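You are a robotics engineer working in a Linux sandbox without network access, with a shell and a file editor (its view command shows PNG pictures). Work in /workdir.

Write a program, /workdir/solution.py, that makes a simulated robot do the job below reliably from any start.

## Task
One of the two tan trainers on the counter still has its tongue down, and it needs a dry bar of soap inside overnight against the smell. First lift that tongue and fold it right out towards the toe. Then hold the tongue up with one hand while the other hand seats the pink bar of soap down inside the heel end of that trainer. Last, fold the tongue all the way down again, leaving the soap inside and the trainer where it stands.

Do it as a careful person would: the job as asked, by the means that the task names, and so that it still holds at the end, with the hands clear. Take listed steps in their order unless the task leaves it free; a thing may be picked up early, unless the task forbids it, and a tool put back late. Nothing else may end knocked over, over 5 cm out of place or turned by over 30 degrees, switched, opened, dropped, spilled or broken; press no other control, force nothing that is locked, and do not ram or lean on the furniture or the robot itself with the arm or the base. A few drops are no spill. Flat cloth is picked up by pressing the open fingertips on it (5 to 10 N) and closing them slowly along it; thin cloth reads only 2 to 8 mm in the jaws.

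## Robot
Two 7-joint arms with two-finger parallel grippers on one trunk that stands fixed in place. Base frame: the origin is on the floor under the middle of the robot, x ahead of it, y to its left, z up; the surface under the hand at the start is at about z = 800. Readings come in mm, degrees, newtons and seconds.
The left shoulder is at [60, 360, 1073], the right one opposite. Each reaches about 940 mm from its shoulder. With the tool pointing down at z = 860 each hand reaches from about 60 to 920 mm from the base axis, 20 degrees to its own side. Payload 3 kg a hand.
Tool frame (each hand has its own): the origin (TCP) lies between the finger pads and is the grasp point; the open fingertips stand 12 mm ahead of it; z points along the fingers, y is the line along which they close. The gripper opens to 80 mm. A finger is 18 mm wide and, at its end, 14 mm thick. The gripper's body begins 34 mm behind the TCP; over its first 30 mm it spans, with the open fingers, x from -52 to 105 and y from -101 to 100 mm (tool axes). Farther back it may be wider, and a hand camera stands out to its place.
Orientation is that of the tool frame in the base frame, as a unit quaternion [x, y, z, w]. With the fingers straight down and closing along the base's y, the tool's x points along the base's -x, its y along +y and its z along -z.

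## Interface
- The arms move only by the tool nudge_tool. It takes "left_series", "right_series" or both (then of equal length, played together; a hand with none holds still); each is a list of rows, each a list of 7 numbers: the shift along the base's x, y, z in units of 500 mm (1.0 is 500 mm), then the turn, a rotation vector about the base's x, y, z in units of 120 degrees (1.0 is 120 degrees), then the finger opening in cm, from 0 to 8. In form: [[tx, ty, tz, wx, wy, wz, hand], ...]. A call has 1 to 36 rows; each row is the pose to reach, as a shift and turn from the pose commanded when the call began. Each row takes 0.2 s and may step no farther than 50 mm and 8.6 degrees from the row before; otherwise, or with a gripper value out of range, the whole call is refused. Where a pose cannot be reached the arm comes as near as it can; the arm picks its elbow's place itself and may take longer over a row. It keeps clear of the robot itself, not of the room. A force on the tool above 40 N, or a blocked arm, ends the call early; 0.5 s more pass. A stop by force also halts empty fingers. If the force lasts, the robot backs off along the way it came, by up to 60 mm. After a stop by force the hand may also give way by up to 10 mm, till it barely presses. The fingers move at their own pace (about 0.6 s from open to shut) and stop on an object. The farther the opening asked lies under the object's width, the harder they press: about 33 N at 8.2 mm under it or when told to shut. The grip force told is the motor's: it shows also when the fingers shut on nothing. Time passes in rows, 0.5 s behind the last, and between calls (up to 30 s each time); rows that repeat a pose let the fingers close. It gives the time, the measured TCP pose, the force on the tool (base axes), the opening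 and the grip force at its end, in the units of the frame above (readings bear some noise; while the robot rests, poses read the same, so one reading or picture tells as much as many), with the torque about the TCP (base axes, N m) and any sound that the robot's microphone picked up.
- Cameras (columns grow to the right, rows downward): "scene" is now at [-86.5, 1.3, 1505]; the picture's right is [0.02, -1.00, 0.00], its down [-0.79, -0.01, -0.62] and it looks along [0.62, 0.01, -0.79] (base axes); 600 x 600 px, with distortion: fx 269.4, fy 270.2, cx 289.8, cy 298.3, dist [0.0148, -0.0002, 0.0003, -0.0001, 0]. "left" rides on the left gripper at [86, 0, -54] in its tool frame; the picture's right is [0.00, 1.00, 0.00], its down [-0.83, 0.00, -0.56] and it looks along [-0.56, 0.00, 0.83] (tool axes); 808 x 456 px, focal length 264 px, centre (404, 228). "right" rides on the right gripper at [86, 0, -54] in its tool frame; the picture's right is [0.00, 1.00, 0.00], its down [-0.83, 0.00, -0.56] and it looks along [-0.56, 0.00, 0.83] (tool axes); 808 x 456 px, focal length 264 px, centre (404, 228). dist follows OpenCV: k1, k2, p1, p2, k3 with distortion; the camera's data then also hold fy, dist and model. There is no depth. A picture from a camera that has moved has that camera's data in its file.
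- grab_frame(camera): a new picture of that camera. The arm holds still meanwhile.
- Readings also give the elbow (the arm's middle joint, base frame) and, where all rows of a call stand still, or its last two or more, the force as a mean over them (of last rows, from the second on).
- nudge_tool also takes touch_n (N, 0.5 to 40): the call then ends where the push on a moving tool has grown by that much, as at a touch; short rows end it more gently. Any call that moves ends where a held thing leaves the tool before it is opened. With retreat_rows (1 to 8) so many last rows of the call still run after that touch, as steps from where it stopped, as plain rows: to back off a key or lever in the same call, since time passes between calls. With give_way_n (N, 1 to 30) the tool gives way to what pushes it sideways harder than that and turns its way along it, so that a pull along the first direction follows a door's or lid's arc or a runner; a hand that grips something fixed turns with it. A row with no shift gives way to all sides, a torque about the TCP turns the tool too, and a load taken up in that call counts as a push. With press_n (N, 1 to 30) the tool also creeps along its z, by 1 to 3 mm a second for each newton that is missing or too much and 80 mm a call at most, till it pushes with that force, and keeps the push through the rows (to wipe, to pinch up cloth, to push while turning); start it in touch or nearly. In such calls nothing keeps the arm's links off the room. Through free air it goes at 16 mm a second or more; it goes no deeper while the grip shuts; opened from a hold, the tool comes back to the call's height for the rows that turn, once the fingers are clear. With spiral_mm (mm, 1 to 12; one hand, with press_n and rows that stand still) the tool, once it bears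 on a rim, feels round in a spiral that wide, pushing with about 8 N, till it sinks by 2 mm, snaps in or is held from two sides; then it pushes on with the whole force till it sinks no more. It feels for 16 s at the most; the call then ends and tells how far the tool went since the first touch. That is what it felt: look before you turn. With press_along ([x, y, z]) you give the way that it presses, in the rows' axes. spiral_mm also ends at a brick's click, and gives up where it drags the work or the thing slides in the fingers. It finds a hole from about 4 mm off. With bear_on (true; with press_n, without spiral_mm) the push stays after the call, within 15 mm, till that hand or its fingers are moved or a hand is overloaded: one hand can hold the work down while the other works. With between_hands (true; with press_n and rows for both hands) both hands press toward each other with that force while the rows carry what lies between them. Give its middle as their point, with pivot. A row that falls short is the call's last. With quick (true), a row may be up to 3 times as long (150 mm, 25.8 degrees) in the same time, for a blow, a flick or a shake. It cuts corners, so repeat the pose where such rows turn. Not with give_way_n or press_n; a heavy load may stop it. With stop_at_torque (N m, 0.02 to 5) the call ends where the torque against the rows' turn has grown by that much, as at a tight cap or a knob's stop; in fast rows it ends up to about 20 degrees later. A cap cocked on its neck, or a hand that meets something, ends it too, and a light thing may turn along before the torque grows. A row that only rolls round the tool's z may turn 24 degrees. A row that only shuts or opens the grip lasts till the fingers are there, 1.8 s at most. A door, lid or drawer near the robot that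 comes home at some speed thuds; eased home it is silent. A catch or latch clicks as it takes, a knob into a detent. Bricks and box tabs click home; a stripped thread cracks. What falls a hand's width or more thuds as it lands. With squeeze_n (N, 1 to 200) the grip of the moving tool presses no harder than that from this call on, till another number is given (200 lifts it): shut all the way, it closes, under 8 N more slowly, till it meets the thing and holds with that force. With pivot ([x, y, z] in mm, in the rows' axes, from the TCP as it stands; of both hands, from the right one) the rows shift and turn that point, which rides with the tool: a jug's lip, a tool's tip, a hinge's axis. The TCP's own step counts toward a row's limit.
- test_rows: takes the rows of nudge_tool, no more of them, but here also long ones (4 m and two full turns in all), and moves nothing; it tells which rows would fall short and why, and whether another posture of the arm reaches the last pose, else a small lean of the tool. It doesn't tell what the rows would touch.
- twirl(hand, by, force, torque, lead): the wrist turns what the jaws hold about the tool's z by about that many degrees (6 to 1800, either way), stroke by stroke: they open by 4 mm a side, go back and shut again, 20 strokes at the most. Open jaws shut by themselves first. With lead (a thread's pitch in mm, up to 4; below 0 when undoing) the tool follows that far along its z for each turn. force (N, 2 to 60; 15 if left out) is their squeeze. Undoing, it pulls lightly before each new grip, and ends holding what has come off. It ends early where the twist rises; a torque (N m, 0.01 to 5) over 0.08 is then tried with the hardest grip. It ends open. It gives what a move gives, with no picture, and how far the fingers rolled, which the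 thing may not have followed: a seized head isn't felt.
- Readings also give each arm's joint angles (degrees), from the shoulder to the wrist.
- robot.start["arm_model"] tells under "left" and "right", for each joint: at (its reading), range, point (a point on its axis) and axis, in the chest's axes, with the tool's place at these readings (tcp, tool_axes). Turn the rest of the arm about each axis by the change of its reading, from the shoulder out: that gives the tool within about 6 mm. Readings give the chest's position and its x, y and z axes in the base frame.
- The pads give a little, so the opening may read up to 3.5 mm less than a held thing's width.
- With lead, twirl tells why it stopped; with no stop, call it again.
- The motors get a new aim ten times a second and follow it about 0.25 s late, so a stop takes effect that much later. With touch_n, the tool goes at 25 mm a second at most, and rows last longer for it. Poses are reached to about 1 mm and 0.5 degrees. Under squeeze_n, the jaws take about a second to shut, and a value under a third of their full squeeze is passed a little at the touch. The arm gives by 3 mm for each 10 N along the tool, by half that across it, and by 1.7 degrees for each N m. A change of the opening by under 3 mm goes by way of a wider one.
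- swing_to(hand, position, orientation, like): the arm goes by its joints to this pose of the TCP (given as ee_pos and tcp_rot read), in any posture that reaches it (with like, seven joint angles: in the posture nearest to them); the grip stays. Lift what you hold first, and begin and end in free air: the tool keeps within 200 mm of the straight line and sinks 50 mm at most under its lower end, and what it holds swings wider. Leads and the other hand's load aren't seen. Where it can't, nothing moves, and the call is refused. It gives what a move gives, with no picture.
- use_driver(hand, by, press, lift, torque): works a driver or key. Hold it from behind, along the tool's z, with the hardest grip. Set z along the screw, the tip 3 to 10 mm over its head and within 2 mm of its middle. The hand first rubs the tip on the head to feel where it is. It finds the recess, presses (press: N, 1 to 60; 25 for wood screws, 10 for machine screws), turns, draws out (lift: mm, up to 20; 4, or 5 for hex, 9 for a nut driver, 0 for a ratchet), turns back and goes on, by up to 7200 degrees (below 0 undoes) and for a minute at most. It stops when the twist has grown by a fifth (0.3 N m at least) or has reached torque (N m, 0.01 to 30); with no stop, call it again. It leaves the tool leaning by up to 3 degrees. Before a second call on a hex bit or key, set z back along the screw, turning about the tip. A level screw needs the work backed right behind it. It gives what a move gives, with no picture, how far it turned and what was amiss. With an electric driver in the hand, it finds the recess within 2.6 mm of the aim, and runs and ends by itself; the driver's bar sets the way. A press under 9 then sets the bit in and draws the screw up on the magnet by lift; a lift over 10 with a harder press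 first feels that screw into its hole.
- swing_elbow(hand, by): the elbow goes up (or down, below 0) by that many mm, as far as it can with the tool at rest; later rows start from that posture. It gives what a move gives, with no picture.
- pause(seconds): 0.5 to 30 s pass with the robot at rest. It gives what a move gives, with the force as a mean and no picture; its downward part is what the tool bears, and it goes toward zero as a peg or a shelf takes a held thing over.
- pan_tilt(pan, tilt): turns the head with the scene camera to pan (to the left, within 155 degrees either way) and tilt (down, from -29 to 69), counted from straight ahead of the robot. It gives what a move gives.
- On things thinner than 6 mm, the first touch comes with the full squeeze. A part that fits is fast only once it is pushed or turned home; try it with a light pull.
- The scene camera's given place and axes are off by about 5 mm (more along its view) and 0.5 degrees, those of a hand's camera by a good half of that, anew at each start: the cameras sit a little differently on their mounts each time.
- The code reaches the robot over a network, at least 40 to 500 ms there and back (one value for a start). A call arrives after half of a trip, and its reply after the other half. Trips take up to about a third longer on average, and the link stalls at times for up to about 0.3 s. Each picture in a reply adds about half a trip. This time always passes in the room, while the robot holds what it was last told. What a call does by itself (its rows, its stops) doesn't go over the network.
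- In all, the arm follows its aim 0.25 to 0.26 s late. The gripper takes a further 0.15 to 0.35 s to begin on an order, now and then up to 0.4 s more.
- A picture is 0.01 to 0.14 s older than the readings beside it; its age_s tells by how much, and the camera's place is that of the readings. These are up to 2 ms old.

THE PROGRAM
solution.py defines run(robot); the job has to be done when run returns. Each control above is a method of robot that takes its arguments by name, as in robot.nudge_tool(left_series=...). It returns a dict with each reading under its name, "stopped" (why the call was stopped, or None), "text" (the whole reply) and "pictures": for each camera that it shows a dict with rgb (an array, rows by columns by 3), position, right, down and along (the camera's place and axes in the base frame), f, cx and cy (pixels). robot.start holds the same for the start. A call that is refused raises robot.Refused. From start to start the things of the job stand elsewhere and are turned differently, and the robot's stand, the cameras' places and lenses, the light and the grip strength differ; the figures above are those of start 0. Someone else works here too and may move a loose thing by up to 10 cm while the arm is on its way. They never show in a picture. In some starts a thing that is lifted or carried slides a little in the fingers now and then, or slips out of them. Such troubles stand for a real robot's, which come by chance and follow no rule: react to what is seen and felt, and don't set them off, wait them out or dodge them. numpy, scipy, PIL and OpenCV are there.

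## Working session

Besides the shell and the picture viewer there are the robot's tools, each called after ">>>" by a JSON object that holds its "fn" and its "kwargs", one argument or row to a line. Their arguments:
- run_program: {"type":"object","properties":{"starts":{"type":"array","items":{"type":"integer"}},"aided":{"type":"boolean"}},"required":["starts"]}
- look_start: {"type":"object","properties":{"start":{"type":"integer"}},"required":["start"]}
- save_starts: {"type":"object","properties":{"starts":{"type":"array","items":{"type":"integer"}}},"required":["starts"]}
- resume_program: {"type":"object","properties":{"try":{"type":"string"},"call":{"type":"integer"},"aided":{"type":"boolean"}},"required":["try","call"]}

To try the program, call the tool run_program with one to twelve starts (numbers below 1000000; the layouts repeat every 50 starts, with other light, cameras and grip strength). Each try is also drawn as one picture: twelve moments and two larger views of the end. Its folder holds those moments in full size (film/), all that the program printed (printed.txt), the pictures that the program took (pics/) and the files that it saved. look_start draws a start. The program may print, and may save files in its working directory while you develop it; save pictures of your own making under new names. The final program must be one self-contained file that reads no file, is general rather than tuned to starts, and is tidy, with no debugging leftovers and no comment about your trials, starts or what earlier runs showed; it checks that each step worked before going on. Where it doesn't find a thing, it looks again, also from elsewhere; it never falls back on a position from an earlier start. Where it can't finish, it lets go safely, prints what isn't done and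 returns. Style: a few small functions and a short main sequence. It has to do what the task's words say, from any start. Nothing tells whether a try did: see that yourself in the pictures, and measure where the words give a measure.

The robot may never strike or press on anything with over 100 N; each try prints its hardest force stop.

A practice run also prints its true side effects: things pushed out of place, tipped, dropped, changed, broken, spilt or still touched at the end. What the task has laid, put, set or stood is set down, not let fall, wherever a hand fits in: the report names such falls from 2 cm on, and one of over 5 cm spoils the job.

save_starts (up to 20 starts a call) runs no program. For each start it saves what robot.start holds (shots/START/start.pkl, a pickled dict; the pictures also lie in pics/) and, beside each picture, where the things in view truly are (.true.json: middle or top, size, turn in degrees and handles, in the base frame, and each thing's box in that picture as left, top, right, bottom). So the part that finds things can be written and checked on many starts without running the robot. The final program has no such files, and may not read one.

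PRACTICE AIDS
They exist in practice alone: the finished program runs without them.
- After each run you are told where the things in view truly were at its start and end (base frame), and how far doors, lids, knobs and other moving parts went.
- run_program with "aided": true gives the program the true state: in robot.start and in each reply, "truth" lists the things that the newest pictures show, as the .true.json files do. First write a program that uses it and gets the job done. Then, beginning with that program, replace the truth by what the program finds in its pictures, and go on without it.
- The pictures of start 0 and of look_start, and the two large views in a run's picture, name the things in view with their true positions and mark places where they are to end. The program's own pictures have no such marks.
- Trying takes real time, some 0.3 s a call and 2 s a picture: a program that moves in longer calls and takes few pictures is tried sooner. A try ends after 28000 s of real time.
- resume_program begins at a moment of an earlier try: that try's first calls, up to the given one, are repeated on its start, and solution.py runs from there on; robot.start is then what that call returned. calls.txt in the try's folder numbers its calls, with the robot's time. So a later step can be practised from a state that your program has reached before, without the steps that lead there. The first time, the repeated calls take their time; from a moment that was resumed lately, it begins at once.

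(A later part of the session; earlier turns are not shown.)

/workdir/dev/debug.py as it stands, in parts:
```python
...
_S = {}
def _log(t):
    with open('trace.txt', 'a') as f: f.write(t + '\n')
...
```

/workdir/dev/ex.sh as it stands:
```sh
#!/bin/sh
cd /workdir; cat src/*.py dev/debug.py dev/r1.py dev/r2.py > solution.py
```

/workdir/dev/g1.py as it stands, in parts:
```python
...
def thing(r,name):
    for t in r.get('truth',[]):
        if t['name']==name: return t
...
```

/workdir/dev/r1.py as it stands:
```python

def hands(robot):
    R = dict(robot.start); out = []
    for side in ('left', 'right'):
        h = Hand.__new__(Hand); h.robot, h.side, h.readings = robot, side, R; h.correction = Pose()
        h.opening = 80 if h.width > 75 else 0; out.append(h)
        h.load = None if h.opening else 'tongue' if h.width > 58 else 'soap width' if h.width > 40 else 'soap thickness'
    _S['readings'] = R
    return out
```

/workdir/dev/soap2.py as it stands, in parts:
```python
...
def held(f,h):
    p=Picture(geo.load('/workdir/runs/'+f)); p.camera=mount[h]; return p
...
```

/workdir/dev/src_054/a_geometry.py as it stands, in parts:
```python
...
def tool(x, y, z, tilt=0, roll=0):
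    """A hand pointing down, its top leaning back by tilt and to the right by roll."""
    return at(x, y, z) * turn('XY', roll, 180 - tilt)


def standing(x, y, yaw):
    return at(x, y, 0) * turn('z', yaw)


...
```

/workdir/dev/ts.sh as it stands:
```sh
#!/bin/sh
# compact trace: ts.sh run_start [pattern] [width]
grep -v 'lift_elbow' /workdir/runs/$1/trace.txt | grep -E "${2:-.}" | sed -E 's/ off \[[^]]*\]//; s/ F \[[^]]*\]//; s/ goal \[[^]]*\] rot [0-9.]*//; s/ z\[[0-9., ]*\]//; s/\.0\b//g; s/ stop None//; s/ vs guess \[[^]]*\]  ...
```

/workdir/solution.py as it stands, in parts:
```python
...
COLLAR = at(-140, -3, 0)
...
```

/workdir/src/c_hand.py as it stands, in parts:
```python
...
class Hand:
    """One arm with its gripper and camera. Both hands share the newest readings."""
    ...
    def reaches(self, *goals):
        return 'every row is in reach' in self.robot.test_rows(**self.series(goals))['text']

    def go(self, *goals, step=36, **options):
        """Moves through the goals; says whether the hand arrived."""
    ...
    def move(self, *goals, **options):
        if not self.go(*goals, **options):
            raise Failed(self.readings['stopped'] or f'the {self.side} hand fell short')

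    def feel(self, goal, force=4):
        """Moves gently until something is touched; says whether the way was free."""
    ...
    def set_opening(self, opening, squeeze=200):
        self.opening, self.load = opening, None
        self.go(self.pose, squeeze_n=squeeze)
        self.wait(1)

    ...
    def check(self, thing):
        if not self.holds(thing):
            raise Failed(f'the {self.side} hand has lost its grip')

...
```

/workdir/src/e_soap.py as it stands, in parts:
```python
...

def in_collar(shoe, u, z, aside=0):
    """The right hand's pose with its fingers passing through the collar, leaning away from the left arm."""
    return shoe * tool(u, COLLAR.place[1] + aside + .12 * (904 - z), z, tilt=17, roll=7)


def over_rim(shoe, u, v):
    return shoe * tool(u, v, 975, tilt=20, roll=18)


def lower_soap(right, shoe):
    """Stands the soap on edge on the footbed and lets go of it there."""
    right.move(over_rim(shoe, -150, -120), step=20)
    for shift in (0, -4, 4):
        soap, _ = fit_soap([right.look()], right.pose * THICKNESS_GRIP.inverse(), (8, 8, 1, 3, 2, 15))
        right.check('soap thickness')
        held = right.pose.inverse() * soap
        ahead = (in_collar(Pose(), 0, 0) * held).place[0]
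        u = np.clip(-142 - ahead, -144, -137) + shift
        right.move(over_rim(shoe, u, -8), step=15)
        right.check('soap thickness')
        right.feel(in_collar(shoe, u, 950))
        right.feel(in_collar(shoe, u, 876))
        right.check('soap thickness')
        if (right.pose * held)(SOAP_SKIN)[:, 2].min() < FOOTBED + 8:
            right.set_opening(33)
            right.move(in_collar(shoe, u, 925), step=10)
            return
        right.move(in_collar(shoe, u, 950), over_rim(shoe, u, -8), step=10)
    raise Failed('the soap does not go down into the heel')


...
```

>>> {"fn": "run_program", "kwargs": {
  "starts": [526,576,528],
  "aided": true
}}

```text
start 526: the program ran to its end; ended at 251 s after 155 calls; force stops 0; side effects: none; picture: runs/057_start526/film.png
truly, at the start (base frame, mm): right shoe tongue middle [702.0, 64.0, 904.0], turned to -0.0 degrees (shut 0.0, open 160.0); bar of soap middle [467.0, -74.0, 815.0], turned 88.0 degrees; inside of the right trainer top [695.0, 61.0, 836.0], turned 8.0 degrees; tile cleaner bottle trigger middle [897.0, -306.0, 1025.0], turned to -0.0 degrees (shut 0.0, open 20.0); shoelace middle [633.0, -191.0, 802.0]; left tan trainer middle [711.0, 192.0, 861.0], turned 10.0 degrees; shoelace middle [632.0, -336.0, 802.0]; dial middle [770.0, -350.0, 848.0], turned to 0.0 degrees (shut 0.0, open 355.0); toothbrush middle [738.0, 338.0, 863.0], turned 51.0 degrees; right tan trainer middle [694.0, 63.0, 861.0], turned 8.0 degrees; dryer door middle [646.0, -606.0, 1022.0], turned to 0.0 degrees (shut 0.0, open 115.0); sponge middle [800.0, -265.0, 816.0]; kitchen timer middle [770.0, -350.0, 817.0], turned -100.0 degrees; clear plastic box middle [747.0, 336.0, 830.0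], turned -78.0 degrees; tile cleaner bottle middle [910.0, -340.0, 935.0], turned -70.0 degrees; left shoe tongue middle [836.0, 214.0, 892.0], turned to 159.7 degrees (shut 0.0, open 160.0)
truly, at the end (base frame, mm): right shoe tongue middle [702.0, 64.0, 904.0], turned to -0.0 degrees (shut 0.0, open 160.0); bar of soap middle [624.0, 53.0, 850.0], turned 0.0 degrees; inside of the right trainer top [695.0, 61.0, 836.0], turned 7.0 degrees; dryer door middle [646.0, -606.0, 1022.0], turned to 0.0 degrees (shut 0.0, open 115.0)
truly, parts that move: right shoe tongue turns from 0 (shut) to 160 (open) degrees: -0 at the start, -0 to 158.5 on the way, -0 at the end; tile cleaner bottle trigger turns from 0 (shut) to 20 (open) degrees: -0 at the start, -0 to -0 on the way, -0 at the end; dial turns from 0 (shut) to 355 (open) degrees: 0 at the start, 0 to 0 on the way, 0 at the end; dryer door turns from 0 (shut) to 115 (open) degrees: 0 at the start, 0 to 0 on the way, 0 at the end; left shoe tongue turns from 0 (shut) to 160 (open) degrees: 159.7 at the start, 159.7 to 159.7 on the way, 159.7 at the end
Done: the soap lies in the heel and the tongue is down.

start 576: the program ran to its end; ended at 305 s after 155 calls; force stops 0; side effects: none; picture: runs/057_start576/film.png
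truly, at the start (base frame, mm): right shoe tongue middle [702.0, 64.0, 904.0], turned to -0.0 degrees (shut 0.0, open 160.0); bar of soap middle [467.0, -74.0, 815.0], turned 88.0 degrees; inside of the right trainer top [695.0, 61.0, 836.0], turned 8.0 degrees; tile cleaner bottle trigger middle [897.0, -306.0, 1025.0], turned to -0.0 degrees (shut 0.0, open 20.0); toothbrush middle [738.0, 338.0, 863.0], turned 51.0 degrees; shoelace middle [633.0, -191.0, 802.0]; left shoe tongue middle [836.0, 214.0, 892.0], turned to 159.7 degrees (shut 0.0, open 160.0); left tan trainer middle [711.0, 192.0, 861.0], turned 10.0 degrees; dial middle [770.0, -350.0, 848.0], turned to 0.0 degrees (shut 0.0, open 355.0); shoelace middle [632.0, -336.0, 802.0]; clear plastic box middle [747.0, 336.0, 830.0], turned -78.0 degrees; sponge middle [800.0, -265.0, 816.0]; kitchen timer middle [770.0, -350.0, 817.0], turned -100.0 degrees; bottle cap middle [954.0, 126.0, 1028.0], turned -140.0 degrees; clear lid middle [746.0, 341.0, 802.0], turned -78.0 degrees; right tan trainer middle [694.0, 63.0, 861.0], turned 8.0 degrees
truly, at the end (base frame, mm): right shoe tongue middle [702.0, 64.0, 904.0], turned to -0.0 degrees (shut 0.0, open 160.0); bar of soap middle [625.0, 50.0, 850.0], turned -2.0 degrees; inside of the right trainer top [695.0, 60.0, 836.0], turned 9.0 degrees; dryer door middle [646.0, -606.0, 1022.0], turned to 0.0 degrees (shut 0.0, open 115.0)
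truly, parts that move: right shoe tongue turns from 0 (shut) to 160 (open) degrees: -0 at the start, -0 to 159.1 on the way, -0 at the end; tile cleaner bottle trigger turns from 0 (shut) to 20 (open) degrees: -0 at the start, -0 to -0 on the way, -0 at the end; left shoe tongue turns from 0 (shut) to 160 (open) degrees: 159.7 at the start, 159.7 to 159.7 on the way, 159.7 at the end; dial turns from 0 (shut) to 355 (open) degrees: 0 at the start, 0 to 0 on the way, 0 at the end; dryer door turns from 0 (shut) to 115 (open) degrees: 0 at the start, 0 to 0 on the way, 0 at the end
Done: the soap lies in the heel and the tongue is down.

start 528: the program ran to its end; ended at 340 s after 185 calls; force stops 0; side effects: none; picture: runs/057_start528/film.png
truly, at the start (base frame, mm): right shoe tongue middle [652.0, 114.0, 904.0], turned to -0.0 degrees (shut 0.0, open 160.0); bar of soap middle [374.0, -14.0, 815.0], turned 20.0 degrees; inside of the right trainer top [645.0, 111.0, 836.0], turned 8.0 degrees; tile cleaner bottle trigger middle [847.0, -256.0, 1025.0], turned to -0.0 degrees (shut 0.0, open 20.0); toothbrush middle [688.0, 388.0, 863.0], turned 51.0 degrees; left tan trainer middle [661.0, 242.0, 861.0], turned 10.0 degrees; left shoe tongue middle [786.0, 264.0, 892.0], turned to 159.7 degrees (shut 0.0, open 160.0); clear plastic box middle [697.0, 386.0, 830.0], turned -78.0 degrees; clear lid middle [696.0, 391.0, 802.0], turned -78.0 degrees; dial middle [720.0, -300.0, 848.0], turned to 0.0 degrees (shut 0.0, open 355.0); shoelace middle [583.0, -141.0, 802.0]; shoelace middle [582.0, -286.0, 802.0]; sponge middle [750.0, -215.0, 816.0]; bottle cap middle [904.0, 176.0, 1028.0], turned -140.0 degrees; kitchen timer middle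 [720.0, -300.0, 817.0], turned -100.0 degrees; right tan trainer middle [644.0, 113.0, 861.0], turned 8.0 degrees
truly, at the end (base frame, mm): right shoe tongue middle [652.0, 114.0, 904.0], turned to -0.0 degrees (shut 0.0, open 160.0); bar of soap middle [579.0, 103.0, 850.0], turned 0.0 degrees; inside of the right trainer top [645.0, 110.0, 836.0], turned 9.0 degrees; dryer door middle [596.0, -556.0, 1022.0], turned to 0.0 degrees (shut 0.0, open 115.0); toothbrush middle [688.0, 388.0, 863.0], turned 51.0 degrees; left tan trainer middle [661.0, 242.0, 861.0], turned 10.0 degrees; clear plastic box middle [697.0, 386.0, 830.0], turned -78.0 degrees
truly, parts that move: right shoe tongue turns from 0 (shut) to 160 (open) degrees: -0 at the start, -0 to 159 on the way, -0 at the end; tile cleaner bottle trigger turns from 0 (shut) to 20 (open) degrees: -0 at the start, -0 to -0 on the way, -0 at the end; left shoe tongue turns from 0 (shut) to 160 (open) degrees: 159.7 at the start, 159.7 to 159.7 on the way, 159.7 at the end; dial turns from 0 (shut) to 355 (open) degrees: 0 at the start, 0 to 0 on the way, 0 at the end; dryer door turns from 0 (shut) to 115 (open) degrees: 0 at the start, 0 to 0 on the way, 0 at the end
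Looking at the soap again: stopped in row 14 (left hand): the held thing left the tool; the commanded pose is now the measured one.
Done: the soap lies in the heel and the tongue is down.
```

```bash
cd /workdir && for s in 526 576 528; do echo == $s; grep -E 'LEFTW|RAISED|hold_tongue|lower_soap|lay_flat' runs/057_start$s/trace.txt | sed -E 's/ z\[[0-9., ]*\]//; s/; the commanded.*//' | cut -c1-210 | head -30; done
```

```text
== 526
   27 LEFTW 67.2 F [-3.5  1.   2.7] after left to [-63.8, 0.8, 954.9] [] | soap [-311.1, -104.2, 815.0] y88 t0 tongue 29.4 [2.3, 0.8]
  106 hold_tongue done | soap [-372.7, -167.2, 992.0] y32 t37 tongue 151.8 [-0.3, 0.3]
  109 LEFTW 65.3 F [ 2.  -0.5  0. ] after right to [-151.8, -122.1, 976.1] ['step'] | soap [-158.0, -118.2, 965.0] y14 t65 tongue 151.8 [-0.3, 0.3]
  130 lower_soap done | soap [-149.2, 1.6, 865.0] y7 t84 tongue 152.0 [-1.4, -0.5]
  176 lay_flat done | soap [-141.8, -3.3, 851.0] y-2 t7 tongue 151.9 [-1.3, 0.4]
  218 LEFTW 66.9 F [-0.6  1.1 -0.5] after left to [65.4, -0.9, 951.5] [] | soap [-142.8, -0.8, 851.0] y-2 t6 tongue 122.9 [-2.5, -0.2]
== 576
   35 LEFTW 66.8 F [-2.9  0.5  3.2] after left to [-64.5, 0.1, 955.2] [] | soap [-311.9, -103.5, 815.0] y88 t0 tongue 30.0 [-2.0, -0.8]
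  130 hold_tongue done | soap [-370.4, -162.5, 989.0] y32 t40 tongue 152.9 [-0.7, 0.3]
  133 LEFTW 65.0 F [0.4 0.4 0.1] after right to [-150.5, -119.2, 975.8] ['step'] | soap [-154.1, -114.6, 962.0] y16 t65 tongue 152.8 [-0.7, 0.3]
  155 lower_soap done | soap [-147.1, 1.7, 864.0] y4 t85 tongue 152.9 [-0.7, 0.3]
  213 lay_flat done | soap [-138.8, -3.6, 850.0] y-2 t8 tongue 152.9 [-0.7, 0.3]
  263 LEFTW 66.6 F [0.2 1.1 0.9] after left to [65.6, -0.3, 952.4] [] | soap [-138.3, -2.3, 850.0] y-2 t7 tongue 123.3 [-0.2, -0.3]
== 528
   34 LEFTW 67.0 F [-2.1  0.5  2.3] after left to [-65.6, -0.6, 956.0] [] | soap [-351.4, -88.5, 815.0] y20 t0 tongue 28.8 [1.5, -0.3]
  hand_over RAISED Failed stopped in row 14 (left hand): the held thing left the tool
  168 hold_tongue done | soap [-318.7, -169.4, 990.0] y32 t42 tongue 150.1 [0.4, 0.9]
  171 LEFTW 65.5 F [3.2 1.2 1.3] after right to [-150.3, -120.2, 974.6] ['step'] | soap [-152.8, -115.4, 960.0] y15 t65 tongue 150.0 [0.4, 0.9]
  195 lower_soap done | soap [-145.9, 1.7, 864.0] y2 t85 tongue 150.6 [-0.8, 0.0]
  250 lay_flat done | soap [-134.4, -2.9, 850.0] y-2 t8 tongue 150.6 [-0.8, 0.0]
  299 LEFTW 66.9 F [-1.9 -0.6 -2.3] after left to [63.9, -1.2, 954.1] [] | soap [-131.7, -1.0, 850.0] y-2 t7 tongue 120.6 [1.8, -0.5]
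```

```bash
cd /workdir && python - <<'E'
p='src/e_soap.py'; s=open(p).read()
s=s.replace('def lower_soap(right, shoe):\n    """Stands the soap on edge on the footbed and lets go of it there."""',
 'def lower_soap(left, right, shoe):\n    """Stands the soap on edge on the footbed and lets go of it there, as long as the tongue is held."""')
s=s.replace("""        right.feel(in_collar(shoe, u, 876))
        right.check('soap thickness')
""","""        right.feel(in_collar(shoe, u, 876))
        right.check('soap thickness')
        left.check('tongue')
""")
s=s.replace("        lower_soap(right, shoe)","        lower_soap(left, right, shoe)")
open(p,'w').write(s)
p='src/c_hand.py'; s=open(p).read()
s=s.replace("f'the {self.side} hand has lost its grip'","f'the {self.side} hand has lost its grip on the {thing.split()[0]}'")
open(p,'w').write(s)
E
diff -r dev/src_054 src
cat > dev/losetongue.py <<'E'

# ---- make the left hand lose the tongue once while the soap goes down
_feel = Hand.feel; _did = []
def _f(h, goal, **k):
    r = _feel(h, goal, **k)
    if h.side == 'right' and h.load == 'soap thickness' and goal.place[2] < 880 and not _did:
        _did.append(1); L = _S['left']; L.set_opening(80); L.load = 'tongue'; _log('TONGUE LET GO')
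    return r
Hand.feel = _f
E
cat src/*.py dev/debug.py dev/losetongue.py > solution.py
```

```text
diff -r dev/src_054/c_hand.py src/c_hand.py
91c91
<             raise Failed(f'the {self.side} hand has lost its grip')
---
>             raise Failed(f'the {self.side} hand has lost its grip on the {thing.split()[0]}')
diff -r dev/src_054/e_soap.py src/e_soap.py
131,132c131,132
< def lower_soap(right, shoe):
<     """Stands the soap on edge on the footbed and lets go of it there."""
---
> def lower_soap(left, right, shoe):
>     """Stands the soap on edge on the footbed and lets go of it there, as long as the tongue is held."""
144a145
>         left.check('tongue')
227c228
<         lower_soap(right, shoe)
---
>         lower_soap(left, right, shoe)
```

>>> {"fn": "run_program", "kwargs": {
  "starts": [73,81,54,99],
  "aided": true
}}

```text
start 73: the program ran to its end; ended at 661 s after 329 calls; force stops 0; side effects: none; picture: runs/058_start73/film.png
truly, at the start (base frame, mm): right shoe tongue middle [652.0, 64.0, 904.0], turned to -0.0 degrees (shut 0.0, open 160.0); bar of soap middle [472.0, -214.0, 815.0], turned 122.0 degrees; inside of the right trainer top [645.0, 61.0, 836.0], turned 8.0 degrees; toothbrush middle [688.0, 338.0, 863.0], turned 51.0 degrees; tile cleaner bottle trigger middle [847.0, -306.0, 1025.0], turned to -0.0 degrees (shut 0.0, open 20.0); shoelace middle [583.0, -191.0, 802.0]; left tan trainer middle [661.0, 192.0, 861.0], turned 10.0 degrees; shoelace middle [582.0, -336.0, 802.0]; left shoe tongue middle [786.0, 214.0, 892.0], turned to 159.7 degrees (shut 0.0, open 160.0); clear plastic box middle [697.0, 336.0, 830.0], turned -78.0 degrees; dial middle [720.0, -350.0, 848.0], turned to 0.0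 degrees (shut 0.0, open 355.0); dryer door middle [596.0, -606.0, 1022.0], turned to 0.0 degrees (shut 0.0, open 115.0); clear lid middle [696.0, 341.0, 802.0], turned -78.0 degrees; kitchen timer middle [720.0, -350.0, 817.0], turned -100.0 degrees; sponge middle [750.0, -265.0, 816.0]; bottle cap middle [904.0, 126.0, 1028.0], turned -140.0 degrees
truly, at the end (base frame, mm): right shoe tongue middle [652.0, 62.0, 904.0], turned to -0.0 degrees (shut 0.0, open 160.0); bar of soap middle [567.0, 45.0, 851.0], turned -178.0 degrees; inside of the right trainer top [645.0, 58.0, 836.0], turned 8.0 degrees; dryer door middle [596.0, -606.0, 1022.0], turned to 0.0 degrees (shut 0.0, open 115.0); toothbrush middle [688.0, 338.0, 863.0], turned 51.0 degrees; shoelace middle [582.0, -336.0, 802.0]
truly, parts that move: right shoe tongue turns from 0 (shut) to 160 (open) degrees: -0 at the start, -0 to 158.9 on the way, -0 at the end; tile cleaner bottle trigger turns from 0 (shut) to 20 (open) degrees: -0 at the start, -0 to -0 on the way, -0 at the end; left shoe tongue turns from 0 (shut) to 160 (open) degrees: 159.7 at the start, 159.7 to 159.7 on the way, 159.7 at the end; dial turns from 0 (shut) to 355 (open) degrees: 0 at the start, 0 to 0 on the way, 0 at the end; dryer door turns from 0 (shut) to 115 (open) degrees: 0 at the start, 0 to 0 on the way, 0 at the end
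Looking at the soap again: stopped in row 21 (left hand): the held thing left the tool; the commanded pose is now the measured one.
Looking at the soap again: stopped in row 7 (left hand): the held thing left the tool; the commanded pose is now the measured one.
Looking at the soap again: the left hand has lost its grip on the tongue.
Done: the soap lies in the heel and the tongue is down.

start 81: the program ran to its end; ended at 646 s after 344 calls; force stops 0; side effects: none; picture: runs/058_start81/film.png
truly, at the start (base frame, mm): right shoe tongue middle [702.0, 14.0, 904.0], turned to -0.0 degrees (shut 0.0, open 160.0); bar of soap middle [458.0, -180.0, 815.0], turned -100.0 degrees; inside of the right trainer top [695.0, 11.0, 836.0], turned 8.0 degrees; shoelace middle [633.0, -241.0, 802.0]; tile cleaner bottle trigger middle [897.0, -356.0, 1025.0], turned to -0.0 degrees (shut 0.0, open 20.0); shoelace middle [632.0, -386.0, 802.0]; dial middle [770.0, -400.0, 848.0], turned to 0.0 degrees (shut 0.0, open 355.0); sponge middle [800.0, -315.0, 816.0]; right tan trainer middle [694.0, 13.0, 861.0], turned 8.0 degrees; kitchen timer middle [770.0, -400.0, 817.0], turned -100.0 degrees; toothbrush middle [738.0, 288.0, 863.0], turned 51.0 degrees; left tan trainer middle [711.0, 142.0, 861.0], turned 10.0 degrees; tile cleaner bottle middle [910.0, -390.0, 935.0], turned -70.0 degrees; left shoe tongue middle [836.0, 164.0, 892.0], turned to 159.7 degrees (shut 0.0, open 160.0); yellow-green cloth middle [882.0, -158.0, 806.0]; clear plastic box middle [747.0, 286.0, 830.0], turned -78.0 degrees
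truly, at the end (base frame, mm): right shoe tongue middle [698.0, 26.0, 904.0], turned to -0.0 degrees (shut 0.0, open 160.0); bar of soap middle [617.0, 18.0, 851.0], turned -166.0 degrees; inside of the right trainer top [691.0, 23.0, 836.0], turned 7.0 degrees; dryer door middle [645.0, -656.0, 1022.0], turned to 0.0 degrees (shut 0.0, open 115.0)
truly, parts that move: right shoe tongue turns from 0 (shut) to 160 (open) degrees: -0 at the start, -0 to 158.3 on the way, -0 at the end; tile cleaner bottle trigger turns from 0 (shut) to 20 (open) degrees: -0 at the start, -0 to -0 on the way, -0 at the end; dial turns from 0 (shut) to 355 (open) degrees: 0 at the start, 0 to 0 on the way, 0 at the end; left shoe tongue turns from 0 (shut) to 160 (open) degrees: 159.7 at the start, 159.7 to 159.8 on the way, 159.8 at the end; dryer door turns from 0 (shut) to 115 (open) degrees: 0 at the start, 0 to 0 on the way, 0 at the end
Looking at the soap again: the left hand has lost its grip on the tongue.
Looking at the soap again: the soap does not lie flat in the heel.
Done: the soap lies in the heel and the tongue is down.

start 54: the program ran to its end; ended at 419 s after 245 calls; force stops 0; side effects: none; picture: runs/058_start54/film.png
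truly, at the start (base frame, mm): right shoe tongue middle [602.0, 114.0, 904.0], turned to -0.0 degrees (shut 0.0, open 160.0); bar of soap middle [334.0, -31.0, 815.0], turned -32.0 degrees; inside of the right trainer top [595.0, 111.0, 836.0], turned 8.0 degrees; tile cleaner bottle trigger middle [797.0, -256.0, 1025.0], turned to -0.0 degrees (shut 0.0, open 20.0); shoelace middle [533.0, -141.0, 802.0]; dial middle [670.0, -300.0, 848.0], turned to 0.0 degrees (shut 0.0, open 355.0); toothbrush middle [638.0, 388.0, 863.0], turned 51.0 degrees; sponge middle [700.0, -215.0, 816.0]; left shoe tongue middle [736.0, 264.0, 892.0], turned to 159.7 degrees (shut 0.0, open 160.0); tile cleaner bottle middle [810.0, -290.0, 935.0], turned -70.0 degrees; spray switch middle [749.0, 687.0, 1125.0], turned to -0.0 degrees (shut 0.0, open 22.0); kitchen timer middle [670.0, -300.0, 817.0], turned -100.0 degrees; bottle cap middle [854.0, 176.0, 1028.0], turned -140.0 degrees; shoelace middle [532.0, -286.0, 802.0]; left tan trainer middle [611.0, 242.0, 861.0], turned 10.0 degrees; clear plastic box middle [647.0, 386.0, 830.0], turned -78.0 degrees
truly, at the end (base frame, mm): right shoe tongue middle [601.0, 115.0, 904.0], turned to -0.0 degrees (shut 0.0, open 160.0); bar of soap middle [524.0, 101.0, 850.0], turned 3.0 degrees; inside of the right trainer top [594.0, 111.0, 836.0], turned 10.0 degrees; dryer door middle [546.0, -556.0, 1022.0], turned to 0.0 degrees (shut 0.0, open 115.0); toothbrush middle [638.0, 388.0, 863.0], turned 51.0 degrees; clear plastic box middle [647.0, 386.0, 830.0], turned -78.0 degrees; left tan trainer middle [611.0, 242.0, 861.0], turned 10.0 degrees; shoelace middle [532.0, -286.0, 802.0]; clear lid middle [646.0, 391.0, 802.0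], turned -78.0 degrees; dryer heat knob middle [546.0, -625.0, 836.0], turned to 0.0 degrees (shut 0.0, open 90.0)
truly, parts that move: right shoe tongue turns from 0 (shut) to 160 (open) degrees: -0 at the start, -0 to 159.3 on the way, -0 at the end; tile cleaner bottle trigger turns from 0 (shut) to 20 (open) degrees: -0 at the start, -0 to -0 on the way, -0 at the end; dial turns from 0 (shut) to 355 (open) degrees: 0 at the start, 0 to 0 on the way, 0 at the end; left shoe tongue turns from 0 (shut) to 160 (open) degrees: 159.7 at the start, 159.7 to 159.7 on the way, 159.7 at the end; spray switch turns from 0 (shut) to 22 (open) degrees: -0 at the start, -0 to -0 on the way, -0 at the end; dryer door turns from 0 (shut) to 115 (open) degrees: 0 at the start, 0 to 0 on the way, 0 at the end; dryer heat knob turns from 0 (shut) to 90 (open) degrees: 0 at the start, 0 to 0 on the way, 0 at the end
Looking at the soap again: the left hand has lost its grip on the tongue.
Done: the soap lies in the heel and the tongue is down.

start 99: the program ran to its end; ended at 417 s after 241 calls; force stops 0; side effects: none; picture: runs/058_start99/film.png
truly, at the start (base frame, mm): right shoe tongue middle [541.0, 24.0, 904.0], turned to -0.0 degrees (shut 0.0, open 160.0); bar of soap middle [399.0, -162.0, 815.0], turned 88.0 degrees; inside of the right trainer top [534.0, 21.0, 836.0], turned 4.0 degrees; tile cleaner bottle trigger middle [847.0, -306.0, 1025.0], turned to -0.0 degrees (shut 0.0, open 20.0); left tan trainer middle [661.0, 192.0, 861.0], turned 10.0 degrees; right tan trainer middle [533.0, 23.0, 861.0], turned 4.0 degrees; toothbrush middle [688.0, 338.0, 863.0], turned 51.0 degrees; shoelace middle [583.0, -191.0, 802.0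]; dial middle [720.0, -350.0, 848.0], turned to 0.0 degrees (shut 0.0, open 355.0); shoelace middle [582.0, -336.0, 802.0]; left shoe tongue middle [786.0, 214.0, 892.0], turned to 159.7 degrees (shut 0.0, open 160.0); clear plastic box middle [697.0, 336.0, 830.0], turned -78.0 degrees; dryer door middle [596.0, -606.0, 1022.0], turned to 0.0 degrees (shut 0.0, open 115.0); sponge middle [750.0, -265.0, 816.0]; kitchen timer middle [720.0, -350.0, 817.0], turned -100.0 degrees; clear lid middle [696.0, 341.0, 802.0], turned -78.0 degrees
truly, at the end (base frame, mm): right shoe tongue middle [541.0, 25.0, 904.0], turned to -0.0 degrees (shut 0.0, open 160.0); bar of soap middle [458.0, 15.0, 851.0], turned -5.0 degrees; inside of the right trainer top [534.0, 22.0, 836.0], turned 5.0 degrees; dryer door middle [596.0, -606.0, 1022.0], turned to 0.0 degrees (shut 0.0, open 115.0); toothbrush middle [688.0, 338.0, 863.0], turned 51.0 degrees; shoelace middle [582.0, -336.0, 802.0]
truly, parts that move: right shoe tongue turns from 0 (shut) to 160 (open) degrees: -0 at the start, -0 to 159.2 on the way, -0 at the end; tile cleaner bottle trigger turns from 0 (shut) to 20 (open) degrees: -0 at the start, -0 to -0 on the way, -0 at the end; dial turns from 0 (shut) to 355 (open) degrees: 0 at the start, 0 to 0 on the way, 0 at the end; left shoe tongue turns from 0 (shut) to 160 (open) degrees: 159.7 at the start, 159.7 to 159.7 on the way, 159.7 at the end; dryer door turns from 0 (shut) to 115 (open) degrees: 0 at the start, 0 to 0 on the way, 0 at the end
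Looking at the soap again: the left hand has lost its grip on the tongue.
Done: the soap lies in the heel and the tongue is down.
```

```bash
cd /workdir; for s in 73 54 99; do grep -h "shows_lettering" runs/058_start$s/trace.txt | cut -c1-32 | tr '\n' ' '; echo; done; dev/ts.sh 058_start81 'shows_lettering|feel right|go right|lower_soap|lay_flat|LEFTW|hold_tongue' 140 | awk '$1>=270 || /RAISED/' | head -50
```

```text
  280 shows_lettering False | so   466 shows_lettering True | soa 
   97 shows_lettering True | soa   247 shows_lettering True | soa 
   98 shows_lettering True | soa   250 shows_lettering True | soa 
 lower_soap RAISED Failed the left hand has lost its grip on the tongue
 282 feel right True at [-364,-174,995] w 46 | soap [-368,-164,988] y-148 t135 tongue 150 [-0,-0]
 292 shows_lettering False | soap [-367,-165,987] y-148 t135 tongue 150 [-0,-0]
 311 hold_tongue done | soap [-367,-165,987] y-148 t135 tongue 150 [-0,-0]
 314 LEFTW 65 after right to [-149,-120,974] ['step'] | soap [-151,-116,962] y-167 t107 tongue 150 [-0,0]
 321 feel right True at [-142,-8,948] w 27 | soap [-145,-6,936] y-169 t96 tongue 150 [-0,0]
 332 feel right False at [-142,-0,890] w 27 | soap [-145,1,877] y-169 t96 tongue 150 [-0,0]
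 338 lower_soap done | soap [-147,3,864] y-173 t85 tongue 150 [-0,-0]
 347 feel right False at [-141,-3,906] w 3 | soap [-146,4,864] y-173 t84 tongue 150 [-0,-0]
 356 feel right False at [-142,-18,904] w 3 | soap [-146,4,864] y-173 t84 tongue 150 [-0,-0]
 362 go right True at [-141,11,906] w 3 | soap [-146,11,865] y-161 t71 tongue 150 [-0,-0]
 372 feel right False at [-136,4,906] w 3 | soap [-144,4,864] y-161 t85 tongue 150 [-0,-0]
 376 go right True at [-146,-4,906] w 3 | soap [-148,-0,865] y-161 t92 tongue 150 [-0,-0]
 386 feel right False at [-142,-2,906] w 3 | soap [-147,3,864] y-161 t85 tongue 150 [-0,-0]
 392 feel right False at [-142,-18,904] w 3 | soap [-147,3,864] y-161 t85 tongue 150 [-0,-0]
 398 go right True at [-141,11,907] w 4 | soap [-145,12,865] y-162 t73 tongue 150 [-0,0]
 408 feel right False at [-135,4,906] w 3 | soap [-144,6,864] y-162 t85 tongue 150 [-0,0]
 412 go right True at [-147,-4,906] w 3 | soap [-152,2,865] y-162 t91 tongue 150 [-0,0]
 422 feel right False at [-141,-3,906] w 3 | soap [-150,5,864] y-162 t85 tongue 150 [-0,0]
 431 feel right False at [-141,-17,904] w 3 | soap [-150,5,864] y-162 t86 tongue 150 [-0,0]
 437 go right True at [-142,12,906] w 4 | soap [-150,12,865] y-160 t72 tongue 150 [-0,0]
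 447 feel right False at [-137,-8,904] w 3 | soap [-149,6,864] y-160 t86 tongue 150 [-0,0]
 450 go right True at [-144,-3,904] w 3 | soap [-155,11,864] y-160 t84 tongue 151 [-1,0]
 460 feel right False at [-142,-3,905] w 3 | soap [-153,10,865] y-159 t85 tongue 150 [-0,0]
 470 feel right False at [-140,-17,898] w 3 | soap [-153,10,865] y-159 t86 tongue 150 [-0,0]
 476 go right True at [-143,15,901] w 3 | soap [-146,20,858] y-168 t32 tongue 150 [-1,5]
 487 feel right False at [-137,6,888] w 3 | soap [-142,17,851] y-169 t5 tongue 150 [-1,5]
 490 go right False at [-139,2,881] w 3 stop stopped in row 10 (left hand): the held thing left the tool | soap [-145,13,851] y-166 t5 tongu
 490 LEFTW 57 after right to [-139,2,881] ['step','press_n'] | soap [-145,13,851] y-166 t5 tongue 148 [-3,10]
 491 LEFTW 52 after right to [-139,2,893] ['step'] | soap [-144,13,851] y-166 t5 tongue 147 [-4,9]
 lay_flat RAISED Failed the soap does not lie flat in the heel
 539 hold_tongue done | soap [-141,2,851] y-166 t5 tongue 144 [-0,-0]
 544 LEFTW 65 after right to [-140,-7,977] [] | soap [-141,2,851] y-166 t5 tongue 144 [-0,-0]
 548 feel right True at [-143,-9,947] w 3 | soap [-141,2,851] y-166 t5 tongue 144 [-0,-0]
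 561 feel right False at [-141,0,880] w 3 | soap [-141,2,851] y-166 t5 tongue 144 [-0,-0]
 561 lay_flat done | soap [-141,2,851] y-166 t5 tongue 144 [-0,-0]
 609 LEFTW 67 after left to [56,0,959] [] | soap [-141,2,851] y-166 t5 tongue 115 [-1,0]
```

```bash
cd /workdir && python - <<'E'
import glob,re
from collections import Counter
C=Counter()
for f in sorted(glob.glob('runs/0[345]*/trace.txt')):
    if int(f[5:8])<35: continue
    face=None; n=None; info=''
    for l in open(f):
        if 'shows_lettering' in l: face='True' in l
        if 'lower_soap done' in l: n=0; info=re.search(r'soap (\[[^]]*\] y-?\d+ t\d+)',l[20:]); info=info and info.group(1)
        elif n is not None and 'go right' in l: n+=1
        elif n is not None and 'lay_flat' in l:
            C[face,n]+=1
            if not face or n>2: print(f[5:-10],face,n,info,'RAISED' in l, l.strip()[-22:])
            n=None
print(C)
E
for s in 054_start302 054_start349 056_start519 056_start526; do python - <<E
import glob
L=[l.split() for l in open('/workdir/runs/$s/calls.txt')]
g=[int(l[0]) for l in L if l[3]=='grab_frame']
print('$s',max(b-a for a,b in zip(g,g[1:])))
E
done; python - <<'E'
import glob
o=[]
for d in sorted(glob.glob('/workdir/runs/05[456]_*')):
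    L=[l.split() for l in open(d+'/calls.txt')]; g=[int(l[0]) for l in L if l[3]=='grab_frame']; o.append(max(b-a for a,b in zip(g,g[1:])))
print(o)
E
```

```text
044_start64 False 4 [-150.0, 3.1, 865.0] y-171 t85 False ngue 152.7 [-0.5, 0.9]
045_start70 False 2 [-146.5, 2.2, 864.0] y-176 t84 False ngue 151.9 [-0.5, 0.3]
046_start71 False 2 [-146.6, 2.2, 864.0] y3 t95 False ngue 150.9 [-1.3, 0.1]
046_start72 False 2 [-148.4, 2.1, 864.0] y-168 t85 False ngue 152.0 [0.2, -0.1]
058_start81 False 8 [-147.1, 3.8, 864.0] y-173 t85 True t lie flat in the heel
Counter({(True, 2): 33, (False, 2): 3, (False, 4): 1, (False, 8): 1})
054_start302 54
054_start349 56
056_start519 54
056_start526 56
[54, 56, 54, 52, 52, 54, 50, 54, 58, 56, 56, 56, 54, 54, 54, 54, 52, 52, 54, 54, 56, 55, 54, 54, 52, 54, 52, 54, 54, 54, 54, 56, 56, 54, 52, 56]
```

```bash
cd /workdir; grep -n grab_frame runs/054_start331/calls.txt | awk '{printf "%s ",$1}' | sed 's/[0-9]*://g'; echo; cat > dev/r2.py <<'E'

def run(robot):
    left, right = hands(robot)
    shoe = standing(760, 23, 8)
    def P(z, roll, tilt=17): return shoe * tool(-142, -3 + np.tan(np.radians(roll)) * (904 - z), z, tilt=tilt, roll=roll)
    right.move(over_rim(shoe, -142, -8), step=15); right.go(P(950, 7), step=10)
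    for z in (950, 925, 905, 888):
        _log(f"{z} " + str({roll: right.reaches(P(z, roll)) for roll in (7, 4, 2, 0, -3, -6)}))
E
dev/ex.sh
```

```text
8 10 20 37 39 40 46 49 58 59 70 78 132 133 135 151 160 161 
```

>>> {"fn": "resume_program", "kwargs": {
  "try": "054_start331",
  "call": 78,
  "aided": true
}}

```text
start 331: the program ran to its end; ended at 181 s after 26 calls; force stops 0; side effects: soap bar tipped; shoe right tongue is still touched; soap bar is still touched; picture: runs/059_start331/film.png
truly, at the start (base frame, mm): right shoe tongue middle [702.0, 14.0, 904.0], turned to -0.0 degrees (shut 0.0, open 160.0); bar of soap middle [458.0, -180.0, 815.0], turned -100.0 degrees; inside of the right trainer top [695.0, 11.0, 836.0], turned 8.0 degrees; left tan trainer middle [711.0, 142.0, 861.0], turned 10.0 degrees; toothbrush middle [738.0, 288.0, 863.0], turned 51.0 degrees; tile cleaner bottle trigger middle [897.0, -356.0, 1025.0], turned to -0.0 degrees (shut 0.0, open 20.0); left shoe tongue middle [836.0, 164.0, 892.0], turned to 159.7 degrees (shut 0.0, open 160.0); right tan trainer middle [694.0, 13.0, 861.0], turned 8.0 degrees; clear plastic box middle [747.0, 286.0, 830.0], turned -78.0 degrees; clear lid middle [746.0, 291.0, 802.0], turned -78.0 degrees; bottle cap middle [954.0, 76.0, 1028.0], turned -140.0 degrees; shoelace middle [633.0, -241.0, 802.0]; dial middle [770.0, -400.0, 848.0], turned to 0.0 degrees (shut 0.0, open 355.0); dryer door middle [645.0, -656.0, 1022.0], turned to 0.0 degrees (shut 0.0, open 115.0); shoelace middle [632.0, -386.0, 802.0]
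truly, at the end (base frame, mm): right shoe tongue middle [820.0, 32.0, 900.0], turned to 152.1 degrees (shut 0.0, open 160.0); bar of soap middle [618.0, -5.0, 935.0], turned -167.0 degrees; inside of the right trainer top [696.0, 11.0, 836.0], turned 8.0 degrees; soft white brush middle [882.0, 22.0, 818.0], turned -122.0 degrees; shoe soap bottle middle [954.0, 76.0, 916.0], turned -140.0 degrees; left shoe tongue middle [836.0, 164.0, 892.0], turned to 159.7 degrees (shut 0.0, open 160.0); right tan trainer middle [695.0, 13.0, 861.0], turned 8.0 degrees; bottle cap middle [954.0, 76.0, 1028.0], turned -140.0 degrees; left tan trainer middle [711.0, 142.0, 861.0], turned 10.0 degrees; horsehair brush middle [964.0, 173.0, 819.0], turned -137.0 degrees; big water bottle middle [1042.0, 117.0, 961.0], turned -125.0 degrees; yellow-green cloth middle [882.0, -158.0, 806.0]; stiff black brush middle [1040.0, -125.0, 821.0], turned -87.0 degrees; white brush tray middle [1018.0, -145.0, 823.0], turned 0.0 degrees; shoelace middle [633.0, -241.0, 802.0]; toothbrush middle [738.0, 288.0, 863.0], turned 51.0 degrees
truly, parts that move: right shoe tongue turns from 0 (shut) to 160 (open) degrees: -0 at the start, -0 to 160 on the way, 152.1 at the end; tile cleaner bottle trigger turns from 0 (shut) to 20 (open) degrees: -0 at the start, -0 to -0 on the way, -0 at the end; left shoe tongue turns from 0 (shut) to 160 (open) degrees: 159.7 at the start, 159.7 to 159.7 on the way, 159.7 at the end; dial turns from 0 (shut) to 355 (open) degrees: 0 at the start, 0 to 0 on the way, 0 at the end; dryer door turns from 0 (shut) to 115 (open) degrees: 0 at the start, 0 to 0 on the way, 0 at the end
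```

```bash
cd /workdir && cat runs/059_start331/trace.txt | cut -c1-200
```

```text
950 {7: True, 4: True, 2: True, 0: True, -3: True, -6: True}
925 {7: True, 4: True, 2: True, 0: True, -3: True, -6: True}
905 {7: True, 4: True, 2: True, 0: True, -3: True, -6: True}
888 {7: True, 4: True, 2: True, 0: True, -3: True, -6: True}
```

```bash
cd /workdir && python - <<'E'
p='src/e_soap.py'; s=open(p).read()
s=s.replace('''def in_collar(shoe, u, z, aside=0):
    """The right hand's pose with its fingers passing through the collar, leaning away from the left arm."""
    return shoe * tool(u, COLLAR.place[1] + aside + .12 * (904 - z), z, tilt=17, roll=7)
''','''def in_collar(shoe, u, z, aside=0, roll=7):
    """The right hand's pose with its fingers passing through the collar, leaning away from the left arm."""
    return shoe * tool(u, COLLAR.place[1] + aside + np.radians(roll) * (904 - z), z, tilt=17, roll=roll)
''')
s=s.replace('''def lower_soap(left, right, shoe):
    """Stands the soap on edge on the footbed and lets go of it there, as long as the tongue is held."""
''','''def lower_soap(left, right, shoe, side):
    """Stands the soap on edge on that side of the footbed and lets go of it, as long as the tongue is held."""
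    roll = 7 if side > 0 else -2
''')
s=s.replace('''        right.feel(in_collar(shoe, u, 950))
        right.feel(in_collar(shoe, u, 876))
''','''        right.feel(in_collar(shoe, u, 950, roll=roll))
        right.feel(in_collar(shoe, u, 876, roll=roll))
''')
s=s.replace("right.move(in_collar(shoe, u, 925), step=10)","right.move(in_collar(shoe, u, 925, roll=roll), step=10)")
s=s.replace("right.move(in_collar(shoe, u, 950), over_rim(shoe, u, -8), step=10)","right.move(in_collar(shoe, u, 950, roll=roll), over_rim(shoe, u, -8), step=10)")
s=s.replace("        lower_soap(left, right, shoe)","        lower_soap(left, right, shoe, side)")
open(p,'w').write(s)
E
cat > dev/facedown.py <<'E'

# ---- always tip the soap to the left; stop after seating
def shows_lettering(*a): return False
_work = work_at_heel
def work_at_heel(*a):
    try: _work(*a)
    except Failed as e: _log(f'FAILED {e}')
    raise KeyboardInterrupt
_run = run
def run(robot):
    try: _run(robot)
    except KeyboardInterrupt: pass
E
cat src/*.py dev/debug.py dev/facedown.py > solution.py; python -m py_compile solution.py
```

```text
(no output)
```

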